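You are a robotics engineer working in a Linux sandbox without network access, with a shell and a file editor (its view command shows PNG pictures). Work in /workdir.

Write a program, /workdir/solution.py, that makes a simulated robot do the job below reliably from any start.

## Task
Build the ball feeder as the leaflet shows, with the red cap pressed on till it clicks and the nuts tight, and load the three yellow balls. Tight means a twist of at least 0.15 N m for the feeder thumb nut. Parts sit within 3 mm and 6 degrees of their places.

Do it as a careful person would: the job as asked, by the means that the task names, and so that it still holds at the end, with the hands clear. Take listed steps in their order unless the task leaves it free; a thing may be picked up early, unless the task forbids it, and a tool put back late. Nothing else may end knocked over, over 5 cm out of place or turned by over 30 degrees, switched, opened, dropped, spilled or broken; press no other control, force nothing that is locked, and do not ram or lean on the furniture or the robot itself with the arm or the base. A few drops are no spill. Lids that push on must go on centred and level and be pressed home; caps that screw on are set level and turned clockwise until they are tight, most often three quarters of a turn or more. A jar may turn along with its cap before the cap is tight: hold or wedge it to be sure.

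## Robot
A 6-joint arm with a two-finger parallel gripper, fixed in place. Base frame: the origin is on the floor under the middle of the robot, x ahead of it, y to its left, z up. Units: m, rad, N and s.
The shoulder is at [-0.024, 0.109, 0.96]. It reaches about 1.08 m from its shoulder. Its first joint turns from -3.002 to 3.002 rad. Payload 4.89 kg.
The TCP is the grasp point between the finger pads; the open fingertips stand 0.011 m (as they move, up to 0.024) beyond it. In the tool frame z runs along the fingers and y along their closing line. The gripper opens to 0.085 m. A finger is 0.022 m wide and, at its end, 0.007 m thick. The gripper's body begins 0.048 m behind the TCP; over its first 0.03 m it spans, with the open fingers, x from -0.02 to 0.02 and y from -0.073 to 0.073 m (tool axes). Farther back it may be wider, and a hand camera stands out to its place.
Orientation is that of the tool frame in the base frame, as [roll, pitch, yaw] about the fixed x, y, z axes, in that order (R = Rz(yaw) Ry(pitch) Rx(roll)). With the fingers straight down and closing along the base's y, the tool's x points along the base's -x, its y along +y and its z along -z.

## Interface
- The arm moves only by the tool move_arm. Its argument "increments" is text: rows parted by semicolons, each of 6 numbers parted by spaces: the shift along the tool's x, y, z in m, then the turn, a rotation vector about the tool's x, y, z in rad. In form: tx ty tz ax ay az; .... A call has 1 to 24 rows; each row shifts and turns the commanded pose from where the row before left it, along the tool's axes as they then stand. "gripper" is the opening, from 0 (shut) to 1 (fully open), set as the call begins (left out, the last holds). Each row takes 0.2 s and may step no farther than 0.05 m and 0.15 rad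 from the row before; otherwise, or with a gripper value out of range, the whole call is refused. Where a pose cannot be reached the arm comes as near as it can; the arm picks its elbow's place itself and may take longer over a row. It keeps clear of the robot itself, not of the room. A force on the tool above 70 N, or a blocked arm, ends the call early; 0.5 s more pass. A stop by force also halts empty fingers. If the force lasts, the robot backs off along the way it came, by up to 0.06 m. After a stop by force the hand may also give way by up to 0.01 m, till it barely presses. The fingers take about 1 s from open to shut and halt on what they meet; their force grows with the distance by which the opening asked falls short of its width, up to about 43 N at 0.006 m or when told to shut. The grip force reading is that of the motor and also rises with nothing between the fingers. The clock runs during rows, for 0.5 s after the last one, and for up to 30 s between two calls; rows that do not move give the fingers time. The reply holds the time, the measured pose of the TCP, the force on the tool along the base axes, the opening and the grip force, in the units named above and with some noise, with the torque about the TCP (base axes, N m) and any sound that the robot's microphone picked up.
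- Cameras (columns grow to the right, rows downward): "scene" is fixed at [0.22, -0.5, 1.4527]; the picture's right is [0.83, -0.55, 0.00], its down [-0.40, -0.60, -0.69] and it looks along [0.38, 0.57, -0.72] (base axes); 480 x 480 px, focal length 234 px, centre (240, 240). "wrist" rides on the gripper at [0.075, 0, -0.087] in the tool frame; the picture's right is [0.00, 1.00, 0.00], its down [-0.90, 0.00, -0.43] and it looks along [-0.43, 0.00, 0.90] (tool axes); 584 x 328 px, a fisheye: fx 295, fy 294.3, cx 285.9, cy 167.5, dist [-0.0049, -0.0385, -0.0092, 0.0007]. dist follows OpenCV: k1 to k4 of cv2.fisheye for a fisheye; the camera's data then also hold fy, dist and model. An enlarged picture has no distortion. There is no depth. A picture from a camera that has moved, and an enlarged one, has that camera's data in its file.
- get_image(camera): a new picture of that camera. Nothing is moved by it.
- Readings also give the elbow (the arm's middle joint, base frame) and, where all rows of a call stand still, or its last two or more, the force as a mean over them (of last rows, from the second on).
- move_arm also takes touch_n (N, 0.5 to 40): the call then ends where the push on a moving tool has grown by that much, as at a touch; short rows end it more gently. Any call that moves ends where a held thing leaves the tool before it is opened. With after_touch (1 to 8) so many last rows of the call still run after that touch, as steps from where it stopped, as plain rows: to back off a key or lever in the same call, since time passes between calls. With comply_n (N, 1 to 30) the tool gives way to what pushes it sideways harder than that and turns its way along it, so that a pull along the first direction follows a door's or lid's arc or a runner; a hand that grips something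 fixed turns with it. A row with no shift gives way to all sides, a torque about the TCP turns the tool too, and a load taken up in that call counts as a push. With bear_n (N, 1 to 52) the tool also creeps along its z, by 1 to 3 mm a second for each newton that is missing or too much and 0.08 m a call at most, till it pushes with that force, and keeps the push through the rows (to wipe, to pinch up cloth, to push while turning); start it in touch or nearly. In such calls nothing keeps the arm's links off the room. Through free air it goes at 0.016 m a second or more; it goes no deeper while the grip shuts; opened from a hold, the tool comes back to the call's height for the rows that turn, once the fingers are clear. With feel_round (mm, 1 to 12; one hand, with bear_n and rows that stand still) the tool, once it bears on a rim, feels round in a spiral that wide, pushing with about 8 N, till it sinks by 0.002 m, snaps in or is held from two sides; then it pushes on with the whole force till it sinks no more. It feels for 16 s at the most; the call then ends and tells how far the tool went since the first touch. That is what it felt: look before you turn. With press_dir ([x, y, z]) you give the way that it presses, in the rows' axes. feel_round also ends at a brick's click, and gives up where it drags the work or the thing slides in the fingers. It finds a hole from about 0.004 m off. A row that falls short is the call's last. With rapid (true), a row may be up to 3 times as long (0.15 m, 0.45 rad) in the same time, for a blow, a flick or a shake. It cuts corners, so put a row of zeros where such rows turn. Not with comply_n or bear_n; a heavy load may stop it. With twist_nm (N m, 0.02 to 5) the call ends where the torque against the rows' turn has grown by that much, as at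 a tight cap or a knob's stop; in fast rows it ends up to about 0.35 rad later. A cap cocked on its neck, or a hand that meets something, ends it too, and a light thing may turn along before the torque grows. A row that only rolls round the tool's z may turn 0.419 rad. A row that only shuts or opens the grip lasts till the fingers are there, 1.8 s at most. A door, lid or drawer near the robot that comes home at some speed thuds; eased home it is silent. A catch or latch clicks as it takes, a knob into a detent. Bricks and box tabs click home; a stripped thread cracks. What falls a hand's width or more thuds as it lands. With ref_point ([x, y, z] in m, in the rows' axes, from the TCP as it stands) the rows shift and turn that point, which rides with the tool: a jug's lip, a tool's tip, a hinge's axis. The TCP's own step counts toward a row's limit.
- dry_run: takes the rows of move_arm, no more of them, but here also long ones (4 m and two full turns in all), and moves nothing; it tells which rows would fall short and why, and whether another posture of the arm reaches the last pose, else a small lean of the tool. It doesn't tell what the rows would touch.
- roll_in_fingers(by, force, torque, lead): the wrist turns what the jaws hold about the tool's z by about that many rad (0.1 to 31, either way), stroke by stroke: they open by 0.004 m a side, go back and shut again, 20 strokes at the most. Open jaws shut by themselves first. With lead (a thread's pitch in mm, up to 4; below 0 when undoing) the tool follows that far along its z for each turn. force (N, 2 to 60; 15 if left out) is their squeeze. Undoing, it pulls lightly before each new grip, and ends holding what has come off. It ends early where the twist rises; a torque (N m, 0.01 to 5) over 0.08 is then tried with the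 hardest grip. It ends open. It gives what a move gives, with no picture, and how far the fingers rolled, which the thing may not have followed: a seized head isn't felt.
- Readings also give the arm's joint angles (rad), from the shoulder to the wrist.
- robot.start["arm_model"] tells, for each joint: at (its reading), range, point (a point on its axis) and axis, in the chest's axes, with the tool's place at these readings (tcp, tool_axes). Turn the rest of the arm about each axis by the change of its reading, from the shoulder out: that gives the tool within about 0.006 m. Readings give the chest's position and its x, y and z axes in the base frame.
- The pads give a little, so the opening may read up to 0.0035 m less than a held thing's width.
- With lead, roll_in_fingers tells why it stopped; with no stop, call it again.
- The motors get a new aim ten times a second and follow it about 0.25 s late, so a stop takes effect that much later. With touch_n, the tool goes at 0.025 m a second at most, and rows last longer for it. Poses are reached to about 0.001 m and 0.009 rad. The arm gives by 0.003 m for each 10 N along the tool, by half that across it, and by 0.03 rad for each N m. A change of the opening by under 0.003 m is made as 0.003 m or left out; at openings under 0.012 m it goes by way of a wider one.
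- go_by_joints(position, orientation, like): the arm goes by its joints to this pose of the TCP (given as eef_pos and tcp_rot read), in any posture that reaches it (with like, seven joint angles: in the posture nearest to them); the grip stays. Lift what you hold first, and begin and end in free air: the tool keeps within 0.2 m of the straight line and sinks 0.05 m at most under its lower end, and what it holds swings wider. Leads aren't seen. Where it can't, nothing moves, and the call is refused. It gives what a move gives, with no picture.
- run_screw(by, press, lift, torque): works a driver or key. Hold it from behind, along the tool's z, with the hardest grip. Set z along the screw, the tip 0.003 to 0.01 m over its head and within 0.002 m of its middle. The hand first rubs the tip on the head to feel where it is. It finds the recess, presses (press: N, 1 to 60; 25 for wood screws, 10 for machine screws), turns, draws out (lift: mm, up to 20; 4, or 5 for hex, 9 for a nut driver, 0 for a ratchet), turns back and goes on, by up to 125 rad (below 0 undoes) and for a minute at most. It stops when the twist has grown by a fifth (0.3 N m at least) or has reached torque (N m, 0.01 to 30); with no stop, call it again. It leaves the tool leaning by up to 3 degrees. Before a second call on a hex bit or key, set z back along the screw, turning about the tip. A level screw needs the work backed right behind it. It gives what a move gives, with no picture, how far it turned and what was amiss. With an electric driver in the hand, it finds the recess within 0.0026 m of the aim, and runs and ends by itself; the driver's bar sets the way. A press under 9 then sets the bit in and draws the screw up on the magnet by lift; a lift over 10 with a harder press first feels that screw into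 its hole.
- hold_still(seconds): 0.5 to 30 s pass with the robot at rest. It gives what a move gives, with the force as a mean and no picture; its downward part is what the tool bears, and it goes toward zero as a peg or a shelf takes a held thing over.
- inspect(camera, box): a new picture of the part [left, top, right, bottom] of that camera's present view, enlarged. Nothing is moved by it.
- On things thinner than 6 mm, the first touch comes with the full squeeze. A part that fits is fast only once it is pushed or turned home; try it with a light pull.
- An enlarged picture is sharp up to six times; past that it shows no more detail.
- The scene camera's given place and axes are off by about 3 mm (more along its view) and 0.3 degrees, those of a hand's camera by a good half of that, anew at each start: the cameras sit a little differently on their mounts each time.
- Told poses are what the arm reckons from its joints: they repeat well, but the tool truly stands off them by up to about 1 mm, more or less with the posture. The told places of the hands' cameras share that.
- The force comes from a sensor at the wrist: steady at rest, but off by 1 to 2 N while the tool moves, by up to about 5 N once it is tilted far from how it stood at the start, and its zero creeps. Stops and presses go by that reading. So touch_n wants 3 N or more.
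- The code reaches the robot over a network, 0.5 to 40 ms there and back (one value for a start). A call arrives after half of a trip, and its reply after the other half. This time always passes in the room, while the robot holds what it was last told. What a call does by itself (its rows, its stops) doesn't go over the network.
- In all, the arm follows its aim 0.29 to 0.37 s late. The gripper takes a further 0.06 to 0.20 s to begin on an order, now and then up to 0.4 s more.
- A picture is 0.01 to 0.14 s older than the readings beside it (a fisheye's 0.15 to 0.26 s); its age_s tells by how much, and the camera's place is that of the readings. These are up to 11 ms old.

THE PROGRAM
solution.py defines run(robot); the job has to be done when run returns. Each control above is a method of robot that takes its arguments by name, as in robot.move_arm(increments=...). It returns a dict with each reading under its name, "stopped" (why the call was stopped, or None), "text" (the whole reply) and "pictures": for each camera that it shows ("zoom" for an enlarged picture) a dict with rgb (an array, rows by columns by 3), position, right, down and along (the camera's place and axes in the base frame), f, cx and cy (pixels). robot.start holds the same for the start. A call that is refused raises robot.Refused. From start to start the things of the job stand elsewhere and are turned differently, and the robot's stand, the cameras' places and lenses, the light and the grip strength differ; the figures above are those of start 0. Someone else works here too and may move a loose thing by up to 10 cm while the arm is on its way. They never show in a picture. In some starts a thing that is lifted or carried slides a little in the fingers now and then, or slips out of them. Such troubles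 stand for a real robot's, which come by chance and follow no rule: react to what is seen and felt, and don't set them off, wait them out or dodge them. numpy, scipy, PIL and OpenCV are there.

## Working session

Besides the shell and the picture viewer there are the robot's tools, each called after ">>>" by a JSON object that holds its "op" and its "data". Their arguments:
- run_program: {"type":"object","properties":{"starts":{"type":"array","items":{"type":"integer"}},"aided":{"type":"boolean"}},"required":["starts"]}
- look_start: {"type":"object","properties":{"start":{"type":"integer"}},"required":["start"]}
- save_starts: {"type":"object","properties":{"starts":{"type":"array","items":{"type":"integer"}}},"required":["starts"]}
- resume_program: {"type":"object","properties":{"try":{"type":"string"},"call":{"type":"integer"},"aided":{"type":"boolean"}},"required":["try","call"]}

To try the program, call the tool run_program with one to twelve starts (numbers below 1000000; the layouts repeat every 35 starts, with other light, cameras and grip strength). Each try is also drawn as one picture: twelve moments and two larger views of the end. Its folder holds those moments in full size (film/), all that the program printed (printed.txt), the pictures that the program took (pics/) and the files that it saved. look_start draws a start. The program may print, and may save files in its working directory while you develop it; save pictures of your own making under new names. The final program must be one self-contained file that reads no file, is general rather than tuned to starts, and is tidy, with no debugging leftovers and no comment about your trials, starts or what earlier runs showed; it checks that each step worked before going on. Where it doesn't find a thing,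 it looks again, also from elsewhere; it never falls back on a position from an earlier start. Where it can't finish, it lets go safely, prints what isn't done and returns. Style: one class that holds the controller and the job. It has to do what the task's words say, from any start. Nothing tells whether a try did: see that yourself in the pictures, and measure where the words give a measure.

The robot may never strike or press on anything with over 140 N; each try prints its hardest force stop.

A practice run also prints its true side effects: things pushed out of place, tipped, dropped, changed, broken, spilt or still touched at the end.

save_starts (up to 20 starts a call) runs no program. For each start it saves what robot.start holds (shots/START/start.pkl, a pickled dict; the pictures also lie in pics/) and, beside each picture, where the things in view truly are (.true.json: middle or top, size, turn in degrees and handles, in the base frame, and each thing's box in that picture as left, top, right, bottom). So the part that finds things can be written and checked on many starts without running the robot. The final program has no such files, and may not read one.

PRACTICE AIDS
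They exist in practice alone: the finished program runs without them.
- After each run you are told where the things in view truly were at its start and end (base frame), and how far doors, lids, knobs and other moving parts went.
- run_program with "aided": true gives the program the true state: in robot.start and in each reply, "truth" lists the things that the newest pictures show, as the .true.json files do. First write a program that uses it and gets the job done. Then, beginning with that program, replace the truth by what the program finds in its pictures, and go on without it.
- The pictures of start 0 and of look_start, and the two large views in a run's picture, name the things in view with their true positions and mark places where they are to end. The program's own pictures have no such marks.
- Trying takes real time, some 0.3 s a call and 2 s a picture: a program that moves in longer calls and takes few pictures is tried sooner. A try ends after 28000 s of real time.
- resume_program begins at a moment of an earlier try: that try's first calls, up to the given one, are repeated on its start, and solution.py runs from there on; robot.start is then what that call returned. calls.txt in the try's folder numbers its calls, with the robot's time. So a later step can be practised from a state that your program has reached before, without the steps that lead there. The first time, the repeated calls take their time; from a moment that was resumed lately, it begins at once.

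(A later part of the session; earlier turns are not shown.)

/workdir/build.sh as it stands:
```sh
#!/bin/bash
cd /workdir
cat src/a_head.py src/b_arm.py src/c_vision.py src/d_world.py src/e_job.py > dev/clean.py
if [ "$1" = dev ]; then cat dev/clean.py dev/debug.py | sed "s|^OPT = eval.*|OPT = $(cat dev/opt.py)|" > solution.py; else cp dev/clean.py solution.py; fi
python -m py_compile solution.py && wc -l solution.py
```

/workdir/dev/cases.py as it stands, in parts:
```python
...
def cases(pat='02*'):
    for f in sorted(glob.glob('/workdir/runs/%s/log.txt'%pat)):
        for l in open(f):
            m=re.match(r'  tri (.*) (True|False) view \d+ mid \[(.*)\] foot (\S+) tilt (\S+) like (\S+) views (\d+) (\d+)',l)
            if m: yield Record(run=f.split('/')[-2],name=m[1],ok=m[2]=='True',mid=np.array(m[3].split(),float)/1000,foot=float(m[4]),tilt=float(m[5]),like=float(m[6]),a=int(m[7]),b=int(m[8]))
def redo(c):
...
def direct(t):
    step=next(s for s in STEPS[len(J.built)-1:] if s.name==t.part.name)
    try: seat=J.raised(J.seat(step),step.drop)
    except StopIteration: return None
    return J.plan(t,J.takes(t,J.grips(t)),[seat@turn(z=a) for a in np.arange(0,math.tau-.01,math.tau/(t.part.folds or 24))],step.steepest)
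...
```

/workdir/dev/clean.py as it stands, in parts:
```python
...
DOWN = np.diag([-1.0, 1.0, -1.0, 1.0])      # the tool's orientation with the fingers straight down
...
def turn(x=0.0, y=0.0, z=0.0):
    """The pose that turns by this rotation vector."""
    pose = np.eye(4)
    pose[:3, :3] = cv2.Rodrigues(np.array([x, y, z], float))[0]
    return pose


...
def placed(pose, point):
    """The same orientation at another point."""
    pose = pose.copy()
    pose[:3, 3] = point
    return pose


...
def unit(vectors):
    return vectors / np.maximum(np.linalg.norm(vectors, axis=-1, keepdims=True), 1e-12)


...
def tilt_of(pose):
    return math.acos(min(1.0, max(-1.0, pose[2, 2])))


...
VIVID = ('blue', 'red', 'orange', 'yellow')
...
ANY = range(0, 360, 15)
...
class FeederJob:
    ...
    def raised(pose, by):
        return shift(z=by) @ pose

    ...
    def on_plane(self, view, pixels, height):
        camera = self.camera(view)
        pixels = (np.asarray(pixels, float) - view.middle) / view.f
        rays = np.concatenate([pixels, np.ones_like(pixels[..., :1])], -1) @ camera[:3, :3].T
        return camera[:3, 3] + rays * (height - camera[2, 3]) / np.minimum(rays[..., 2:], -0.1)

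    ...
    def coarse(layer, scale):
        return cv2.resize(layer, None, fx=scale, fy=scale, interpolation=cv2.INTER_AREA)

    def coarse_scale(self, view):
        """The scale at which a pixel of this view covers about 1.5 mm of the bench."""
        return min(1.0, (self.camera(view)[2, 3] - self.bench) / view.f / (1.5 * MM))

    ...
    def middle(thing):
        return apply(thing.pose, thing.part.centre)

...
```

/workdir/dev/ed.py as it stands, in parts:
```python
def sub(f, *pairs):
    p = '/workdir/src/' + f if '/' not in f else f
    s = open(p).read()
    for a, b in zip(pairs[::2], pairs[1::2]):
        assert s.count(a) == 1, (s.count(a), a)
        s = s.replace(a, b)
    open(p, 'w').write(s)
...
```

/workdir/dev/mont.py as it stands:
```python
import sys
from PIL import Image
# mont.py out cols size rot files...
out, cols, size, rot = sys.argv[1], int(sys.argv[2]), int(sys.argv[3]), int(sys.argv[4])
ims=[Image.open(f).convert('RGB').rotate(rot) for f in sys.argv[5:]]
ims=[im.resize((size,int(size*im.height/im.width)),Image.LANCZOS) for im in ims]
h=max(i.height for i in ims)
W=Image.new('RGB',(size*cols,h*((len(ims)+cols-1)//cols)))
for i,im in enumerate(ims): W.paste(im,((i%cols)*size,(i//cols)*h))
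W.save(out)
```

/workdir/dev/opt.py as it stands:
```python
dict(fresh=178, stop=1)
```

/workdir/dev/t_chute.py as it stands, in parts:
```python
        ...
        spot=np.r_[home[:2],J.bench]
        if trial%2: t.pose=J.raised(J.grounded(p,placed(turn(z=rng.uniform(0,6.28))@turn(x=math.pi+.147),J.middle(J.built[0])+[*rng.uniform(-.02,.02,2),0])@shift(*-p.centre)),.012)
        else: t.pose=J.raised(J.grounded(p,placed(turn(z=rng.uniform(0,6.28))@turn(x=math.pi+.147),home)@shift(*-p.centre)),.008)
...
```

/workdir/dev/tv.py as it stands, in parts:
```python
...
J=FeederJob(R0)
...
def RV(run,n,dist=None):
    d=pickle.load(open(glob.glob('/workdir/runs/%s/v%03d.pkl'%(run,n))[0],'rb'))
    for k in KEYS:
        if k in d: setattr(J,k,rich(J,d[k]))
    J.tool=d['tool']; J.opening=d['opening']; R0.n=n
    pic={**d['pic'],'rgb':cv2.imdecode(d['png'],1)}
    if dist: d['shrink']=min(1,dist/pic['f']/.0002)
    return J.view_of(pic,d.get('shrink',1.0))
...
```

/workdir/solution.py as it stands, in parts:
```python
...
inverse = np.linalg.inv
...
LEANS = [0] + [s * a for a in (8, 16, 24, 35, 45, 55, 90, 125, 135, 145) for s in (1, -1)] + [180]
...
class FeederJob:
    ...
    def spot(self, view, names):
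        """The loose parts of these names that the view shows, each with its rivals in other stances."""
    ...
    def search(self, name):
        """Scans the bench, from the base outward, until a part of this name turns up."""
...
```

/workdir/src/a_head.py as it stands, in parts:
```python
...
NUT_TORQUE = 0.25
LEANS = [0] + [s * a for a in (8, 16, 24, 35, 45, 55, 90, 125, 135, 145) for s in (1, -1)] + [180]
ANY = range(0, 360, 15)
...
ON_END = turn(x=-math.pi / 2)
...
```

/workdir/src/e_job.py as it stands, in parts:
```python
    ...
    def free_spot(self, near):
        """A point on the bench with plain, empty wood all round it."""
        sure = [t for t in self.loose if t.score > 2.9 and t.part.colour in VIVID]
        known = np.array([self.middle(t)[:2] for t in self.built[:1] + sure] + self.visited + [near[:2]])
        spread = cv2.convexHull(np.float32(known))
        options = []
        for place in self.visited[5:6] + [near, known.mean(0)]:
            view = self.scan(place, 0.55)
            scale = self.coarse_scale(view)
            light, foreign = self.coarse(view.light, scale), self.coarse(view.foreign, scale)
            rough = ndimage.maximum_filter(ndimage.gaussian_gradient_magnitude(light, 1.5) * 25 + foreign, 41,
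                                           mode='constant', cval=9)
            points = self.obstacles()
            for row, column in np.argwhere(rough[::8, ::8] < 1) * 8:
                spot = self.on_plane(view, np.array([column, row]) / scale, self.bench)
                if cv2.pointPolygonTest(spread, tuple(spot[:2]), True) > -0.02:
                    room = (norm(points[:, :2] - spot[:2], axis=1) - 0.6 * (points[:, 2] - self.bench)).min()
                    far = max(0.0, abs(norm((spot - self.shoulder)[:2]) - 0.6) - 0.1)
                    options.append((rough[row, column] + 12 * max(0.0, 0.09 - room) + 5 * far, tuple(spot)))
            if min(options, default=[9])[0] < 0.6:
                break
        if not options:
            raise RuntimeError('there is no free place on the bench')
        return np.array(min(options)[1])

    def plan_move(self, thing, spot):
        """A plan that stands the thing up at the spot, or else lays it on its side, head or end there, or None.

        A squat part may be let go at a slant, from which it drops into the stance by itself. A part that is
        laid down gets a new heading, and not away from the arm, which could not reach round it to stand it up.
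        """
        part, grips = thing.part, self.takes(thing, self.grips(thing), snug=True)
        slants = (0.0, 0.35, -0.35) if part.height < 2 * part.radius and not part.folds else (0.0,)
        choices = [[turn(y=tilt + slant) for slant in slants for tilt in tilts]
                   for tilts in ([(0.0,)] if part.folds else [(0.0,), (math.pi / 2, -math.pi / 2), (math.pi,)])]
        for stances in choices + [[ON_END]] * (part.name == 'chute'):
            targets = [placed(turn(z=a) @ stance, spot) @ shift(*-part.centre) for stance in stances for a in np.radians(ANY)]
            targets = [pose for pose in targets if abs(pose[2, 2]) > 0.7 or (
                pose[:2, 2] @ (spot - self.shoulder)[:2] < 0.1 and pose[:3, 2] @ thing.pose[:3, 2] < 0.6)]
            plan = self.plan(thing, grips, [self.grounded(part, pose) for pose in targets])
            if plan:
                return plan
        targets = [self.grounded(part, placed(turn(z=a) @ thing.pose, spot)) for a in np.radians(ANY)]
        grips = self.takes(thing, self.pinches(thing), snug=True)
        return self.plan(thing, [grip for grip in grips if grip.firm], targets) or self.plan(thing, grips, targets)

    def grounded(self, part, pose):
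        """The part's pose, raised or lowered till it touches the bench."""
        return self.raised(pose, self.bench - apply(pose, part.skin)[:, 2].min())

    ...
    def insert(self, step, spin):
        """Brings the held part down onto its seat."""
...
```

View /workdir/dev/a.png

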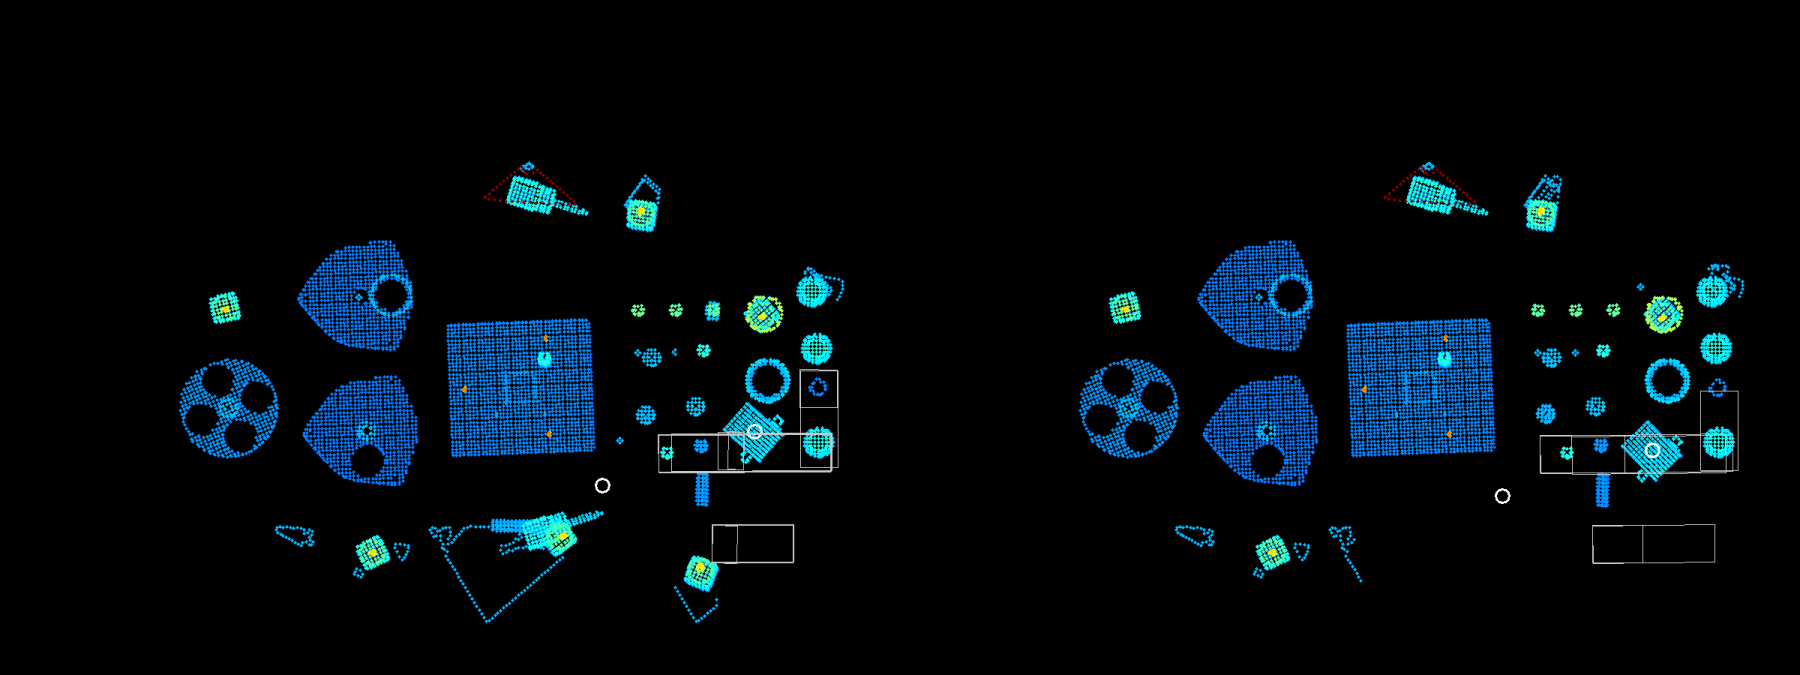

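```bash
cd /workdir && python3 - <<'E'
import sys
sys.path.insert(0,'dev')
from ed import *
sub('e_job.py', """        targets = [self.grounded(part, placed(turn(z=a) @ thing.pose, spot)) for a in np.radians(ANY)]
""", """        targets = [self.grounded(part, placed(turn(z=a) @ thing.pose, spot)) for a in np.radians(ANY)]
        if part.name == 'chute':            # its low end goes toward the arm, where the hand has room to lean
            targets = [pose for pose in targets if pose[:2, 1] @ unit((spot - self.shoulder)[:2]) > 0.9] or targets
""")
E
./build.sh dev
cat > dev/t_chute3.py <<'E'
exec(open('/workdir/dev/cases.py').read())
spots=[np.array(m.split(),float)/1000 for m in re.findall(r'spot \[(.*)\]',open('/workdir/runs/036_start178/log.txt').read())]
cs=[c for c in cases('036*') if c.b in (36,84,119,153,189,220,259,295,330,363,399,431,469,504,543)]
for k,c in list(enumerate(cs))[:10]:
    t,a,b=redo(c); out=[]
    for it in range(5):
        d=direct(t)
        if d: out.append('direct %.1f slant %.0f'%(d.cost,np.degrees(tilt_of(d.target@d.grip.tool@DOWN)))); break
        m=J.plan_move(t,spots[k+it])
        if not m: out.append('none'); break
        out.append('%.0f(w%.0f c%.1f %.0f>%.0f)'%(np.degrees(tilt_of(m.target)),m.grip.width*1000,m.cost,np.degrees(tilt_of(m.grip.pose@m.grip.tool@DOWN)),np.degrees(tilt_of(m.target@m.grip.tool@DOWN)))); t.pose=J.raised(m.target,.008*(m.target[1,3]<-.1))
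    print(c.b,out)
E
python3 dev/t_chute3.py; sed -i 's/math.pi+.147/math.pi-.147/g' dev/t_chute.py; python3 dev/t_chute.py; grep -B3 -A1 "MISHAP the chute slipped" runs/036_start178/log.txt | cut -c1-200;  grep -n -B9 "MISHAP the chute slipped" runs/036_start178/log.txt | grep gripper | cut -c1-200
```

```text
1848 solution.py
36 ['170(w70 c4.0 8>8)', '90(w50 c4.3 43>55)', '0(w50 c6.8 35>55)', '0(w50 c0.4 0>0)', 'direct 0.8 slant 8']
84 ['none']
119 ['none']
153 ['161(w69 c2.4 0>0)', '90(w50 c5.4 54>55)', '0(w50 c3.5 45>45)', 'direct 2.5 slant 8']
189 ['173(w65 c1.1 0>0)', '173(w65 c1.2 0>0)', '90(w50 c4.1 42>55)', '0(w50 c3.6 35>55)', 'direct 0.8 slant 8']
220 ['173(w65 c1.0 0>0)', '90(w50 c4.1 42>55)', '0(w50 c3.6 35>55)', 'direct 0.7 slant 8']
259 ['173(w65 c1.2 0>0)', '173(w65 c1.3 0>0)', '90(w50 c4.0 42>55)', '0(w50 c3.6 35>55)', 'direct 0.8 slant 8']
295 ['173(w65 c1.1 0>0)', '90(w50 c4.0 42>55)', '0(w50 c3.6 35>55)', 'direct 0.8 slant 8']
330 ['172(w66 c1.1 0>0)', '172(w66 c1.3 0>0)', '90(w50 c4.1 43>55)', '0(w50 c3.6 35>55)', 'direct 0.7 slant 8']
363 ['173(w66 c1.1 0>0)', '90(w50 c4.1 42>55)', '0(w50 c3.6 35>55)', 'direct 0.7 slant 8']
032_start160 0 ['90(w50 c4.4 43>55)', '0(w50 c3.5 45>45)', 'direct 0.9 slant 8']
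032_start160 1 ['none']
032_start160 2 ['90(w50 c4.3 43>55)', '0(w50 c3.5 45>45)', 'direct 0.9 slant 8']
032_start160 3 ['172(w67 c2.0 0>0)', '90(w50 c4.1 43>55)', '0(w50 c3.5 45>45)', 'direct 0.9 slant 8']
032_start163 0 ['172(w67 c2.9 0>0)', '172(w67 c1.3 0>0)', '172(w67 c1.3 0>0)', '172(w67 c1.3 0>0)', '172(w67 c1.3 0>0)']
032_start163 1 ['none']
032_start163 2 ['172(w66 c1.2 0>0)', '172(w66 c1.3 0>0)', '172(w66 c1.3 0>0)', '172(w66 c1.3 0>0)', '172(w66 c1.3 0>0)']
032_start163 3 ['none']
032_start166 0 ['90(w50 c4.1 43>55)', '0(w50 c3.5 35>55)', 'direct 1.1 slant 0']
032_start166 1 ['none']
032_start166 2 ['90(w50 c6.2 43>55)', '0(w50 c3.5 35>55)', 'direct 1.1 slant 0']
032_start166 3 ['none']
031_start140 0 ['90(w50 c4.3 43>55)', '0(w50 c3.5 35>55)', 'direct 0.8 slant 8']
031_start140 1 ['172(w69 c3.2 8>8)', '172(w69 c1.3 0>0)', '172(w69 c1.3 0>0)', '172(w69 c1.3 0>0)', '172(w69 c1.3 0>0)']
031_start140 2 ['172(w67 c1.2 0>0)', '172(w67 c1.2 0>0)', '172(w67 c1.2 0>0)', '172(w67 c1.2 0>0)', '172(w67 c1.2 0>0)']
031_start140 3 ['none']
031_start152 0 ['172(w66 c1.3 0>0)', '172(w66 c1.2 0>0)', '172(w66 c1.2 0>0)', '172(w66 c1.2 0>0)', '172(w66 c1.2 0>0)']
031_start152 1 ['172(w69 c2.9 0>0)', '172(w69 c1.4 0>0)', '90(w50 c6.3 43>55)', '0(w50 c3.6 35>55)', 'direct 0.8 slant 8']
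031_start152 2 ['90(w50 c4.4 43>55)', '0(w50 c3.7 35>55)', 'direct 0.7 slant 8']
031_start152 3 ['none']
032_start155 0 ['172(w69 c1.5 0>0)', '90(w50 c4.1 43>55)', '0(w50 c3.6 45>45)', 'direct 0.8 slant 8']
032_start155 1 ['none']
032_start155 2 ['172(w67 c1.4 0>0)', '90(w50 c4.1 43>55)', '0(w50 c3.6 45>45)', 'direct 0.8 slant 8']
032_start155 3 ['172(w68 c5.2 16>16)', '90(w50 c4.3 43>55)', '0(w50 c3.6 45>45)', 'direct 0.8 slant 8']
   #92 t293 move  n=5 p=[ 624.4 -205.7  793.3] F=[0.5, -0.3, -0.6] M=[0.05, 0.07, -0.01] w=64.3 g=36  
   #93 t294 move  n=5 p=[ 624.  -205.4  831.4] F=[0.6, 0.0, -0.2] M=[0.01, 0.09, -0.01] w=48.4 g=2 stopped in row 4: the held thing left the tool; the commanded pose is now the measured one 
   #94 t295 hold {'seconds': 1.0} n=1 p=[ 623.9 -205.3  831.4] F=[0.4, 0.3, -0.3] M=[-0.03, 0.05, -0.01] w=0.0 g=30  
MISHAP the chute slipped out of the fingers
   #95 t298 move  n=9 p=[ 623.7 -205.4  923.8] F=[0.3, -0.5, 0.1] M=[0.08, 0.04, -0.01] w=0.0 g=30  
--
   #614 t1316 move  n=5 p=[ 638.8 -202.   809.6] F=[-0.6, -1.0, -0.9] M=[0.13, -0.1, -0.02] w=49.9 g=36  
   #615 t1318 move  n=5 p=[ 639.5 -201.3  846.8] F=[-0.1, -0.9, -0.6] M=[0.09, -0.03, -0.01] w=38.9 g=1 stopped in row 4: the held thing left the tool; the commanded pose is now the measured one 
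   #616 t1319 hold {'seconds': 1.0} n=1 p=[ 639.6 -201.3  846.9] F=[-0.5, -0.9, -0.4] M=[0.1, -0.09, -0.01] w=0.0 g=20  
MISHAP the chute slipped out of the fingers
   #617 t1321 move  n=8 p=[ 639.4 -201.3  925.6] F=[-0.6, -1.2, -0.8] M=[0.15, -0.1, -0.01] w=0.0 g=20  
108-   #91 t291 move {'gripper': 0.0} n=2 p=[ 624.4 -205.7  769. ] F=[-0.1, 0.0, 2.9] M=[-0.05, 0.12, 0.0] w=64.3 g=36  
752-   #613 t1315 move {'gripper': 0.0} n=2 p=[ 638.6 -202.1  784.4] F=[-0.7, -0.9, -0.3] M=[0.11, -0.11, 0.01] w=49.9 g=36  
```

```bash
cd /workdir && python3 - <<'E'
import sys
sys.path.insert(0,'dev')
from ed import *
sub('e_job.py', """        if part.name == 'chute':            # its low end goes toward the arm, where the hand has room to lean
            targets = [pose for pose in targets if pose[:2, 1] @ unit((spot - self.shoulder)[:2]) > 0.9] or targets
""", """        handy = [pose for pose in targets if part.name == 'chute' and pose[:2, 1] @ unit((spot - self.shoulder)[:2]) > 0.8]
""",
"[grip for grip in grips if grip.firm], targets)", "[grip for grip in grips if grip.firm], handy or targets)",
"choices + [[ON_END]] *", "choices + [[ON_END, turn(x=-0.35) @ ON_END]] *",
"""which could not reach round it to stand it up.
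""", """which could not reach round it to stand it up.
        A chute that can only be pinched gets its low end turned toward the arm, where the hand has room to lean.
""")
sub('a_head.py', "125, 135, 145)", "125, 135, 145, 160)")
E
./build.sh dev; python3 dev/t_chute3.py;  python3 dev/t_chute.py
```

```text
1848 solution.py
36 ['170(w70 c1.9 8>8)', '110(w50 c3.2 28>50)', '90(w50 c1.2 20>0)', '0(w50 c4.4 45>45)', 'direct 0.8 slant 8']
84 ['173(w67 c4.6 0>0)', '173(w67 c6.6 16>16)', '173(w67 c4.4 16>16)', '110(w50 c3.1 27>50)', '90(w50 c1.0 20>0)']
119 ['175(w68 c5.6 24>24)', '175(w68 c4.2 16>16)', '110(w50 c3.0 25>50)', '90(w50 c1.0 20>0)', '0(w50 c3.8 35>55)']
153 ['161(w69 c1.5 0>0)', '110(w50 c3.8 39>50)', '0(w50 c5.1 55>55)', 'direct 0.8 slant 8']
189 ['110(w50 c3.5 27>50)', '0(w50 c5.3 55>55)', 'direct 0.8 slant 8']
220 ['110(w50 c5.1 27>50)', '0(w50 c5.6 55>55)', 'direct 0.9 slant 8']
259 ['110(w50 c4.9 27>50)', '0(w50 c5.3 55>55)', 'direct 0.8 slant 8']
295 ['110(w50 c5.1 27>50)', '0(w50 c7.0 55>55)', 'direct 0.8 slant 8']
330 ['110(w50 c3.9 28>50)', '0(w50 c5.3 55>55)', 'direct 0.8 slant 8']
363 ['110(w50 c4.9 27>50)', '0(w50 c5.1 55>55)', 'direct 0.7 slant 8']
032_start160 0 ['110(w50 c3.2 28>50)', '90(w50 c0.8 20>0)', '0(w50 c3.6 45>45)', 'direct 0.7 slant 8']
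032_start160 1 ['none']
032_start160 2 ['110(w50 c3.2 28>50)', '0(w50 c5.1 55>55)', 'direct 0.6 slant 8']
032_start160 3 ['172(w67 c2.0 0>0)', '110(w50 c3.1 28>50)', '0(w50 c5.1 55>55)', 'direct 0.6 slant 8']
032_start163 0 ['110(w50 c3.4 28>50)', '90(w50 c0.8 20>0)', '0(w50 c3.6 45>45)', 'direct 0.8 slant 8']
032_start163 1 ['none']
032_start163 2 ['172(w66 c1.1 0>0)', '172(w66 c1.2 0>0)', '172(w66 c1.2 0>0)', '172(w66 c1.2 0>0)', '172(w66 c1.2 0>0)']
032_start163 3 ['none']
032_start166 0 ['110(w50 c3.1 28>50)', '0(w50 c4.9 55>55)', 'direct 1.1 slant 0']
032_start166 1 ['none']
032_start166 2 ['110(w50 c3.3 28>50)', '0(w50 c4.9 55>55)', 'direct 1.1 slant 0']
032_start166 3 ['none']
031_start140 0 ['110(w50 c3.1 28>50)', '90(w50 c0.8 20>0)', '90(w50 c0.2 0>0)', '90(w50 c0.2 0>0)', '0(w50 c7.0 35>55)']
031_start140 1 ['172(w69 c3.1 8>8)', '110(w50 c5.9 28>50)', '90(w50 c0.9 20>0)', '90(w50 c0.2 0>0)', '0(w50 c7.0 35>55)']
031_start140 2 ['172(w67 c1.1 0>0)', '172(w67 c1.0 0>0)', '172(w67 c1.0 0>0)', '172(w67 c1.0 0>0)', '172(w67 c1.0 0>0)']
031_start140 3 ['none']
031_start152 0 ['110(w50 c4.1 28>50)', '0(w50 c5.4 55>55)', 'direct 0.8 slant 8']
031_start152 1 ['172(w69 c2.8 0>0)', '110(w50 c3.2 28>50)', '0(w50 c5.2 55>55)', 'direct 0.8 slant 8']
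031_start152 2 ['110(w50 c3.1 28>50)', '0(w50 c5.2 55>55)', 'direct 0.8 slant 8']
031_start152 3 ['none']
032_start155 0 ['110(w50 c5.0 28>50)', '0(w50 c5.2 55>55)', '0(w50 c1.1 16>16)', 'direct 0.8 slant 8']
032_start155 1 ['none']
032_start155 2 ['110(w50 c3.4 28>50)', '0(w50 c5.3 55>55)', 'direct 0.8 slant 8']
032_start155 3 ['172(w68 c5.2 16>16)', '110(w50 c3.3 43>35)', '90(w50 c0.8 20>0)', '0(w50 c3.5 35>55)', '0(w50 c1.1 16>16)']
```

>>> {"op": "resume_program", "data": {"try": "034_start178", "call": 41}}

```text
start 178: the program ran to its end; ended at 607 s after 233 calls; force stops 0; side effects: none; picture: runs/037_start178/film.png
truly, at the start (base frame, m): feeder base middle [0.683, 0.107, 0.809], turned -88.0 degrees; gear motor middle [0.788, 0.501, 0.801], turned -76.0 degrees; ball chute middle [0.598, -0.202, 0.764], turned 81.0 degrees; lower deck middle [0.624, 0.321, 0.757], turned -88.0 degrees; pocket disc middle [0.655, 0.497, 0.757], turned 22.0 degrees; top deck middle [0.804, 0.327, 0.756], turned -88.0 degrees; long spacer middle [0.786, -0.05, 0.779], turned -90.0 degrees; short spacer middle [0.597, -0.088, 0.769], turned 85.0 degrees; feeder ball middle [0.61, -0.29, 0.768], turned -90.0 degrees; long spacer middle [0.786, -0.1, 0.779], turned -90.0 degrees; short spacer middle [0.547, -0.135, 0.747], turned -91.0 degrees; feeder ball middle [0.735, -0.287, 0.768], turned 91.0 degrees; long spacer middle [0.786, -0.15, 0.779], turned -90.0 degrees; short spacer middle [0.734, -0.137, 0.769], turned 114.0 degrees; feeder ball middle [0.81, -0.281, 0.768], turned 74.0 degrees; feeder tube middle [0.783, -0.218, 0.788], turned -90.0 degrees
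truly, at the end (base frame, m): feeder base middle [0.683, 0.107, 0.809], turned -88.0 degrees; gear motor middle [0.788, 0.501, 0.801], turned -76.0 degrees; ball chute middle [0.63, 0.104, 0.768], turned -88.0 degrees; lower deck middle [0.624, 0.321, 0.757], turned -88.0 degrees; pocket disc middle [0.655, 0.497, 0.757], turned 22.0 degrees; top deck middle [0.804, 0.327, 0.756], turned -88.0 degrees; long spacer middle [0.786, -0.05, 0.779], turned -90.0 degrees; short spacer middle [0.597, -0.088, 0.769], turned 85.0 degrees; feeder ball middle [0.61, -0.29, 0.768], turned -90.0 degrees; long spacer middle [0.786, -0.1, 0.779], turned -90.0 degrees; short spacer middle [0.547, -0.135, 0.747], turned -91.0 degrees; feeder ball middle [0.735, -0.287, 0.768], turned 91.0 degrees; long spacer middle [0.786, -0.15, 0.779], turned -90.0 degrees; short spacer middle [0.734, -0.137, 0.769], turned 114.0 degrees; feeder ball middle [0.81, -0.281, 0.768], turned 74.0 degrees; feeder tube middle [0.783, -0.218, 0.788], turned -90.0 degrees
Trying again: there is no free place on the bench.
Trying again: there is no free place on the bench.
Trying again: there is no free place on the bench.
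Trying again: the chute does not show where it was.
```

```bash
cd /workdir && grep -v "^   #\|align\|takes" runs/037_start178/log.txt | cut -c1-170 | grep -v "  scan\|measure_base\|inhand" | head -70; cd runs/037_start178; python3 ../../dev/mont.py ../../dev/a.jpg 6 300 0 $(ls d*spot* d*hand* d*confirm* d*seated* | sort | head -24)
```

```text
STEP 0 chute after call 23 wall 65
  tri chute True view 27 mid [707.38 101.9  766.99] foot 12.9 tilt 169.7 like 2.76 views 25 27 1.9s
  spot [ 623.44 -202.1   739.74]
  tri chute True view 36 mid [707.3  101.67 766.49] foot 11.8 tilt 170.0 like 2.77 views 34 36 1.6s
  plan chute 0.0s cost 1.83 width 70 play 10 firm 1.00 low 17.3 take [ -2.07  -7.73 -15.  ] put [ 4.   -6.93 30.  ] to tilt 170
  fit confirm chute view 40 share 0.68 like 2.52 moved [-1.18  0.36 -0.01] [-0.03  0.04  0.25] 
  lower left 5.8
  tri chute True view 62 mid [ 623.42 -205.1   759.48] foot 7.9 tilt 172.6 like 2.69 views 60 62 2.3s
MISHAP there is no free place on the bench
STEP 0 chute after call 68 wall 217
  tri chute True view 72 mid [ 623.83 -205.    759.09] foot 7.6 tilt 172.2 like 2.66 views 70 72 2.4s
MISHAP there is no free place on the bench
STEP 0 chute after call 78 wall 249
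  tri chute True view 82 mid [ 623.36 -205.1   759.59] foot 8.0 tilt 172.6 like 2.72 views 80 82 2.2s
MISHAP there is no free place on the bench
STEP 0 chute after call 88 wall 282
  tri chute True view 92 mid [ 623.37 -204.94  759.74] foot 8.2 tilt 172.5 like 2.71 views 90 92 2.2s
  spot [552.89   7.59 739.74]
  tri chute True view 101 mid [ 623.59 -205.02  759.52] foot 8.2 tilt 172.3 like 2.65 views 99 101 2.0s
  plan chute 0.0s cost 3.17 width 50 play 10 firm 1.00 low 9.5 take [-23.19 -15.19 -56.68] put [ 24.97  43.25 -30.  ] to tilt 110
  fit confirm chute view 104 share 0.82 like 2.61 moved [-0.31  1.08 -0.  ] [ 0.03  0.02 -0.02] 
  lower left 1.5
  tri chute True view 125 mid [559.18   4.59 770.8 ] foot 0.2 tilt 89.9 like 2.65 views 123 125 1.1s
  spot [ 619.75 -213.2   739.74]
  tri chute True view 134 mid [559.59   4.39 770.79] foot 0.2 tilt 89.9 like 2.60 views 132 134 1.3s
  plan chute 0.1s cost 4.02 width 50 play 10 firm 1.00 low 25.5 take [-22.73 -38.67 149.62] put [ -0. -45.  -0.] to tilt 0
  fit confirm chute view 138 share 0.02 like 0.21 moved [ 0.08 -0.19 -0.  ] [-0.    0.    0.24] 
MISHAP the chute does not show where it was
STEP 0 chute after call 139 wall 429
  tri chute True view 144 mid [537.28  50.85 770.79] foot 0.2 tilt 89.9 like 2.61 views 142 144 0.9s
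  spot [ 611.18 -197.19  739.74]
  tri chute True view 153 mid [538.02  51.03 770.18] foot -0.5 tilt 90.5 like 2.65 views 151 153 1.0s
  plan chute 0.2s cost 3.81 width 50 play 10 firm 1.00 low 24.8 take [-21.72 -40.02 -28.28] put [ 22.5   38.97 -30.  ] to tilt 0
  fit confirm chute view 156 share 0.65 like 2.41 moved [0.55 0.26 0.02] [-0.01 -0.01  0.07] 
  lower left 8.0
  tri chute True view 177 mid [ 612.57 -197.99  763.74] foot 8.2 tilt 0.0 like 2.69 views 175 177 1.4s
  spot [545.09  -2.42 739.74]
  tri chute True view 186 mid [ 612.31 -197.85  763.74] foot 8.2 tilt 0.0 like 2.68 views 184 186 1.1s
  plan chute 0.1s cost 0.42 width 50 play 10 firm 1.00 low 22.0 take [  0.     0.   -30.14] put [ 0. -0. 15.] to tilt 0
  fit confirm chute view 190 share 0.78 like 2.61 moved [-0.16  0.84 -0.  ] [0.01 0.04 0.04] 
  lower left -0.1
  tri chute True view 209 mid [545.38  -3.64 755.74] foot 0.2 tilt 0.0 like 2.80 views 207 209 1.1s
  plan chute 0.0s cost 0.85 width 50 play 10 firm 1.00 low 14.0 take [   2.05   -7.73 -165.18] put [-0.47  7.86  2.23] to tilt 0
  fit confirm chute view 214 share 0.63 like 2.48 moved [ 0.3   0.68 -0.  ] [ 0.01 -0.01  0.07] 
  fit check_base base view 225 share 0.93 like 2.23 moved [-0.64  0.64  0.04] [0.   0.   0.04] 
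  fit check_base base view 225 share 0.92 like 2.23 moved [-0.66  0.63  0.05] [0.   0.   0.04] 
  lower left -0.3
  fit seated chute view 233 share 0.82 like 2.55 moved [-0.14 -0.42 -0.15] [0.01 0.1  0.06] 
END calls 233 wall 660
```

View /workdir/dev/a.jpg

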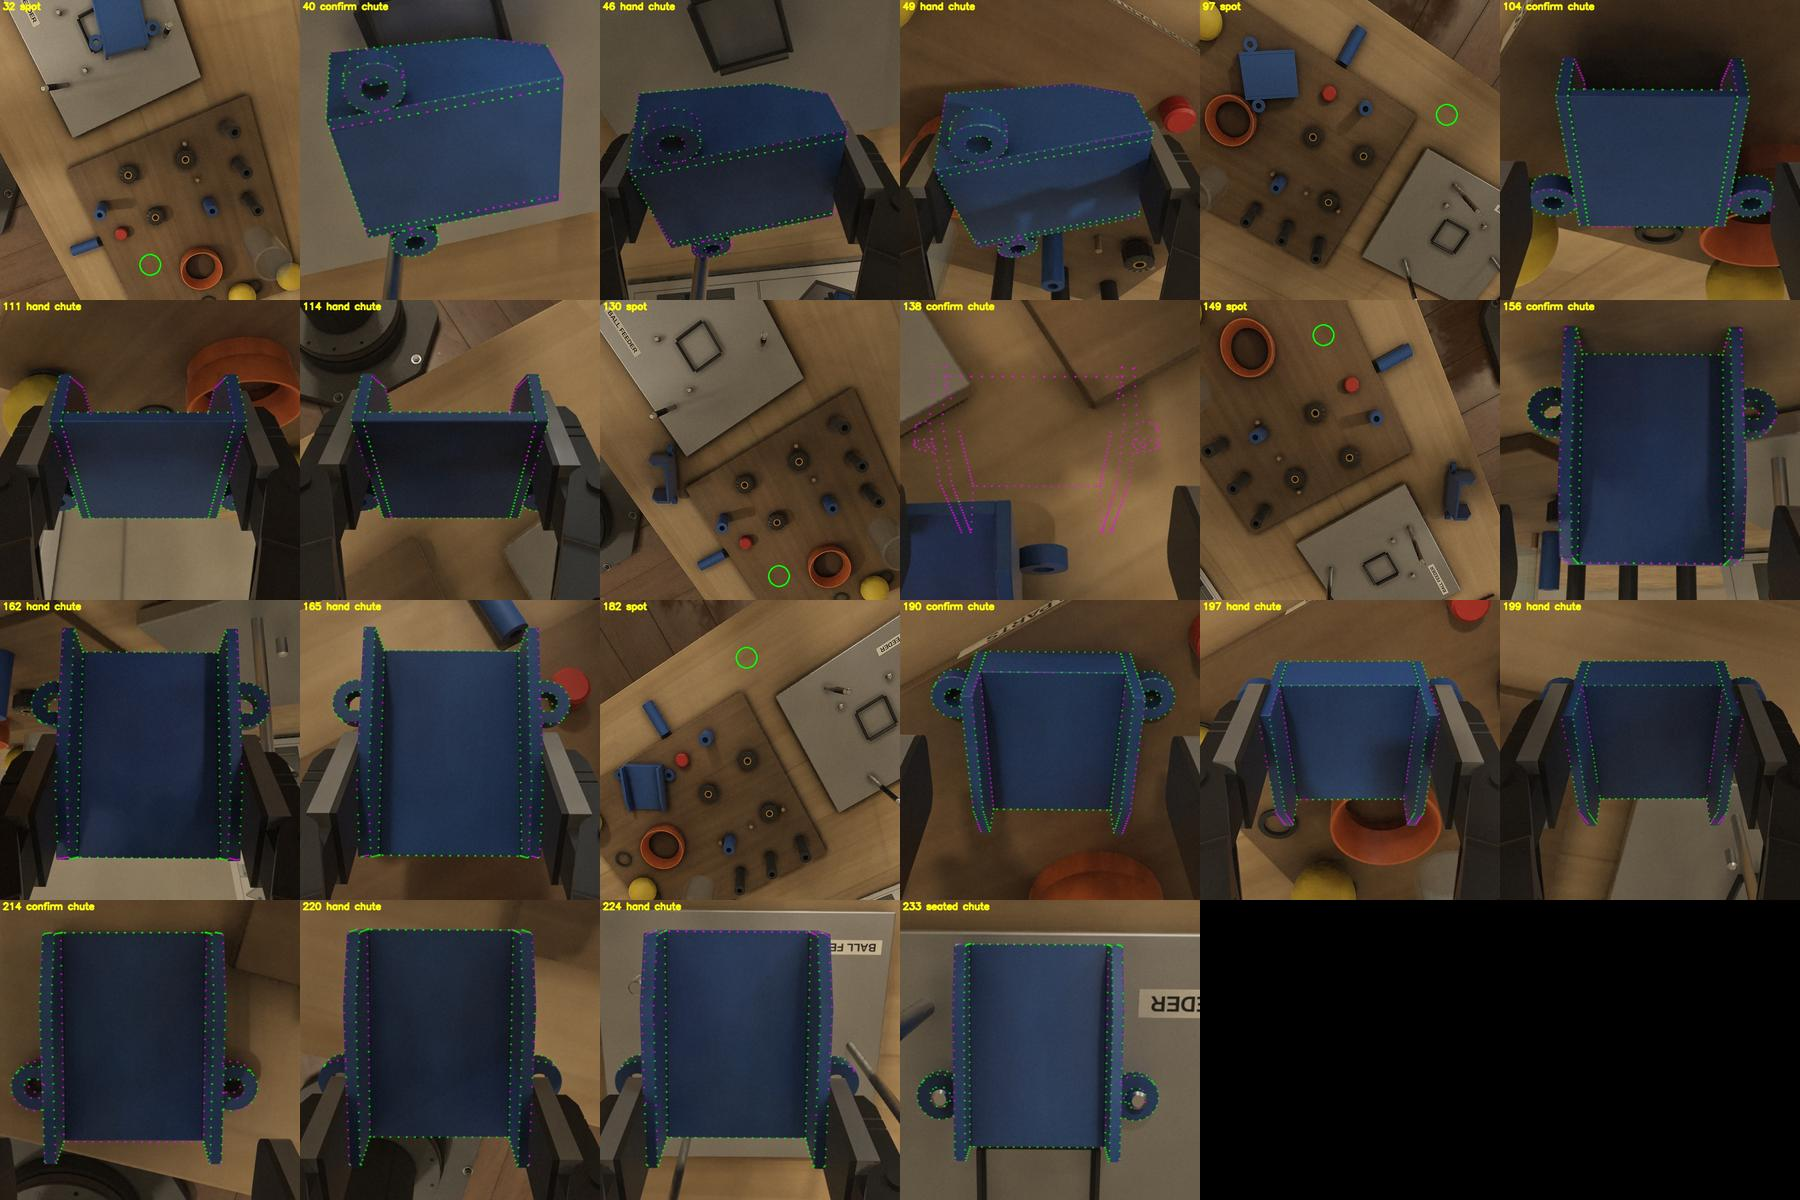

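```bash
cd /workdir && grep "#13[3-9] " runs/037_start178/log.txt | cut -c1-170; cat > dev/t_spot.py <<'E'
exec(open('/workdir/dev/cases.py').read())
log=open('/workdir/runs/037_start178/log.txt').read()
scans=[int(n) for n in re.findall(r'  scan (\d+)',log)]
src=open('/workdir/dev/clean.py').read()
for n in [s for s in scans if 62<s<98 and s not in (70,80,90)]:
    view=RV('037_start178',n); J.order=J.tool; J.survey=lambda *a,**k:view
    near=np.array([.6234,-.205,.759])
    sure=[t for t in J.loose if t.score>2.9 and t.part.colour in VIVID]
    known=np.array([J.middle(t)[:2] for t in J.built[:1]+sure]+J.visited+[near[:2]]); spread=cv2.convexHull(np.float32(known))
    scale=J.coarse_scale(view); light,foreign=J.coarse(view.light,scale),J.coarse(view.foreign,scale)
    rough=ndimage.maximum_filter(ndimage.gaussian_gradient_magnitude(light,1.5)*25+foreign,41,mode='constant',cval=9)
    o=[]
    for r,c in np.argwhere(rough[::8,::8]<1)*8:
        s=J.on_plane(view,np.array([c,r])/scale,J.bench); o.append((round(1000*cv2.pointPolygonTest(spread,tuple(s[:2]),True)),tuple(int(1000*v) for v in s[:2])))
    print(n,len(o),sorted(o)[::-1][:5])
E
python3 dev/t_spot.py
```

```text
   #133 t410 move {'gripper': 1.0} n=9 p=[626.6 -51.1 932.6] F=[-1.2, -3.5, 0.7] M=[0.39, -0.26, -0.24] w=85.2 g=0  
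   #135 t417 move {'gripper': 0.7} n=24 p=[571.7 -10.3 932.5] F=[0.9, 0.9, 0.8] M=[-0.08, 0.16, -0.04] w=59.2 g=0  
   #136 t422 move {'gripper': 0.7} n=21 p=[528.1  22.1 865.2] F=[2.3, 2.6, 1.3] M=[-0.18, 0.43, -0.36] w=59.2 g=0  
   #137 t425 move {'touch_n': 5} n=13 p=[528.1  22.1 814.9] F=[2.2, 2.9, 1.3] M=[-0.19, 0.4, -0.36] w=59.2 g=0  
   #139 t428 move  n=10 p=[528.3  22.1 921.2] F=[2.1, 2.5, 1.0] M=[-0.16, 0.38, -0.36] w=59.2 g=0  
65 60 [(-70, (598, -360)), (-72, (647, -362)), (-73, (674, -363)), (-74, (613, -365)), (-75, (549, -335))]
67 17 [(-22, (552, 22)), (-22, (549, 6)), (-30, (549, 49)), (-30, (546, 32)), (-30, (543, 16))]
75 52 [(-73, (614, -364)), (-74, (590, -363)), (-75, (639, -365)), (-76, (665, -366)), (-77, (605, -368))]
77 17 [(-21, (550, 7)), (-28, (550, 50)), (-28, (547, 33)), (-28, (545, 17)), (-28, (542, 1))]
85 57 [(-70, (600, -360)), (-72, (650, -362)), (-74, (615, -365)), (-75, (591, -364)), (-76, (640, -366))]
87 15 [(-23, (551, 25)), (-23, (548, 9)), (-31, (548, 51)), (-31, (545, 35)), (-31, (543, 18))]
95 54 [(-71, (650, -361)), (-73, (615, -364)), (-74, (591, -363)), (-75, (640, -365)), (-77, (666, -367))]
97 18 [(-19, (552, 7)), (-26, (549, 33)), (-26, (547, 17)), (-26, (544, 1)), (-34, (544, 43))]
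```

```bash
cd /workdir && python3 - <<'E'
import sys
sys.path.insert(0,'dev')
from ed import *
sub('e_job.py', """                if cv2.pointPolygonTest(spread, tuple(spot[:2]), True) > -0.02:
""", """                outside = max(0.0, -0.02 - cv2.pointPolygonTest(spread, tuple(spot[:2]), True))
                if outside < 0.012:
""", "+ 5 * far, tuple(spot)", "+ 5 * far + 100 * outside, tuple(spot)")
E
echo "dict()" > dev/opt.py; ./build.sh dev && python3 dev/mock.py 2>&1 | tail -2; ./build.sh; diff dev/final_033.py solution.py; awk 'length>130{print FILENAME": "FNR": "length}' solution.py
```

```text
1849 solution.py
  File "<string>", line 1671, in fit_part
RuntimeError: the ball is not to be seen on its seat
1719 solution.py
144c144
< LEANS = [0] + [s * a for a in (8, 16, 24, 35, 45, 55, 90, 125, 135, 145) for s in (1, -1)] + [180]
---
> LEANS = [0] + [s * a for a in (8, 16, 24, 35, 45, 55, 90, 125, 135, 145, 160) for s in (1, -1)] + [180]
162a163,165
> # An overturned chute is taken clear of its lugs and righted in two goes, by way of its high end.
> RIGHTING_GRIP = ((0, -10, 3), (0, 25), 49.5, (90, 270))
> ON_END = turn(x=-math.pi / 2)
746a750,751
>         if part.name == 'chute' and part.name in self.strays:
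>             found += [(turn(z=a) @ ON_END, part.radius) for a in headings]
1183c1188
<     def holds(self, part, lying):
---
>     def holds(self, part, site, band, width, lying):
1189d1193
<         site, band, width, _ = GRIPS[part.name]
1211c1215,1216
<         site, _, _, headings = GRIPS[part.name]
---
>         overturned = part.name == 'chute' and tilt_of(pose) > 1
>         site, band, width, headings = RIGHTING_GRIP if overturned else GRIPS[part.name]
1217c1222
<         holds = list(self.holds(part, abs(pose[2, 2]) < 0.7))
---
>         holds = list(self.holds(part, site, band, width, abs(pose[2, 2]) < 0.7))
1463c1468,1469
<                 if cv2.pointPolygonTest(spread, tuple(spot[:2]), True) > -0.02:
---
>                 outside = max(0.0, -0.02 - cv2.pointPolygonTest(spread, tuple(spot[:2]), True))
>                 if outside < 0.012:
1466c1472
<                     options.append((rough[row, column] + 12 * max(0.0, 0.09 - room) + 5 * far, tuple(spot)))
---
>                     options.append((rough[row, column] + 12 * max(0.0, 0.09 - room) + 5 * far + 100 * outside, tuple(spot)))
1474c1480
<         """A plan that stands the thing up at the spot, or else lays it on its side or its head there, or None.
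---
>         """A plan that stands the thing up at the spot, or else lays it on its side, head or end there, or None.
1477a1484
>         A chute that can only be pinched gets its low end turned toward the arm, where the hand has room to lean.
1481,1483c1488,1491
<         for tilts in [(0.0,)] if part.folds else [(0.0,), (math.pi / 2, -math.pi / 2), (math.pi,)]:
<             targets = [placed(turn(z=a) @ turn(y=tilt + slant), spot) @ shift(*-part.centre)
<                        for slant in slants for tilt in tilts for a in np.radians(ANY)]
---
>         choices = [[turn(y=tilt + slant) for slant in slants for tilt in tilts]
>                    for tilts in ([(0.0,)] if part.folds else [(0.0,), (math.pi / 2, -math.pi / 2), (math.pi,)])]
>         for stances in choices + [[ON_END, turn(x=-0.35) @ ON_END]] * (part.name == 'chute'):
>             targets = [placed(turn(z=a) @ stance, spot) @ shift(*-part.centre) for stance in stances for a in np.radians(ANY)]
1489a1498
>         handy = [pose for pose in targets if part.name == 'chute' and pose[:2, 1] @ unit((spot - self.shoulder)[:2]) > 0.8]
1491c1500
<         return self.plan(thing, [grip for grip in grips if grip.firm], targets) or self.plan(thing, grips, targets)
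---
>         return self.plan(thing, [grip for grip in grips if grip.firm], handy or targets) or self.plan(thing, grips, targets)
solution.py: 841: 137
solution.py: 1293: 132
```

```bash
cd /workdir && sed -n '841p;1293p' solution.py; cat > dev/t_inv.py <<'E'
exec(open('/workdir/dev/cases.py').read())
seen=set()
for c in list(cases('02[6-8]*'))+list(cases('03[0-2]*')):
    if c.ok and c.tilt>105 and (c.run,c.name) not in seen:
        seen.add((c.run,c.name))
        L_=open('/workdir/runs/%s/log.txt'%c.run).read(); i=L_.index('view %d mid'%c.b); m=re.search(r'spot \[(.*)\]',L_[i:])
        if not m: continue
        spot=np.array(m[1].split(),float)/1000
        t,a,b=redo(c)
        if t is None: continue
        out=[]
        for leans in ([l for l in LEANS if abs(l)!=160],LEANS):
            keep=LEANS; LEANS=leans; p=J.plan_move(t,spot); LEANS=keep
            out.append(p and '%.0f(w%.0f c%.1f %.0f>%.0f)'%(np.degrees(tilt_of(p.target)),p.grip.width*1000,p.cost,np.degrees(tilt_of(p.grip.pose@p.grip.tool@DOWN)),np.degrees(tilt_of(p.target@p.grip.tool@DOWN))))
        print(c.run,c.name,c.tilt,out)
E
time python3 dev/t_inv.py
```

```text
            if len(alike) < 1 + (not part.reversible) + 2 * (part.folds == 1) and all(other.merit < thing.merit + 0.2 for other in near):
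                found.append(Record(**dict(vars(grip), tool=inverse(grip.pose) @ take, play=play, cost=cost, firm=firmness > 0.75)))
026_start27 cap 180.0 ['110(w17 c4.0 35>35)', '110(w17 c4.0 35>35)']
028_start57 cap 180.0 ['110(w17 c4.3 35>35)', '110(w17 c4.3 35>35)']
028_start57 short spacer 107.1 ['90(w15 c1.1 17>0)', '90(w15 c1.1 17>0)']
030_start123 nut 180.0 ['110(w24 c2.8 45>25)', '110(w24 c2.8 45>25)']
031_start157 cap 180.0 ['110(w17 c4.0 35>35)', '110(w17 c4.0 35>35)']
032_start167 cap 180.0 ['110(w17 c4.0 35>35)', '110(w17 c4.0 35>35)']
032_start168 cap 180.0 ['110(w17 c4.3 35>35)', '110(w17 c4.3 35>35)']
real	1m38.229s
user	1m37.400s
sys	0m0.391s
```

```bash
cd /workdir && python3 - <<'E'
import sys
sys.path.insert(0,'dev')
from ed import *
sub('c_vision.py', """            if len(alike) < 1 + (not part.reversible) + 2 * (part.folds == 1) and all(other.merit < thing.merit + 0.2 for other in near):
""", """            most = 1 + (not part.reversible) + 2 * (part.folds == 1)
            if len(alike) < most and all(other.merit < thing.merit + 0.2 for other in near):
""")
sub('e_job.py', """                found.append(Record(**dict(vars(grip), tool=inverse(grip.pose) @ take, play=play, cost=cost, firm=firmness > 0.75)))
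""", """                found.append(Record(**dict(vars(grip), tool=inverse(grip.pose) @ take, play=play, cost=cost,
                                           firm=firmness > 0.75)))
""")
E
./build.sh dev && python3 dev/t_chute3.py | head -2; ./build.sh; cp solution.py dev/final_038.py; grep -c "development only" solution.py
```

```text
1851 solution.py
36 ['170(w70 c1.9 8>8)', '110(w50 c3.2 28>50)', '90(w50 c1.2 20>0)', '0(w50 c4.4 45>45)', 'direct 0.8 slant 8']
84 ['173(w67 c4.6 0>0)', '173(w67 c6.6 16>16)', '173(w67 c4.4 16>16)', '110(w50 c3.1 27>50)', '90(w50 c1.0 20>0)']
1721 solution.py
0
```

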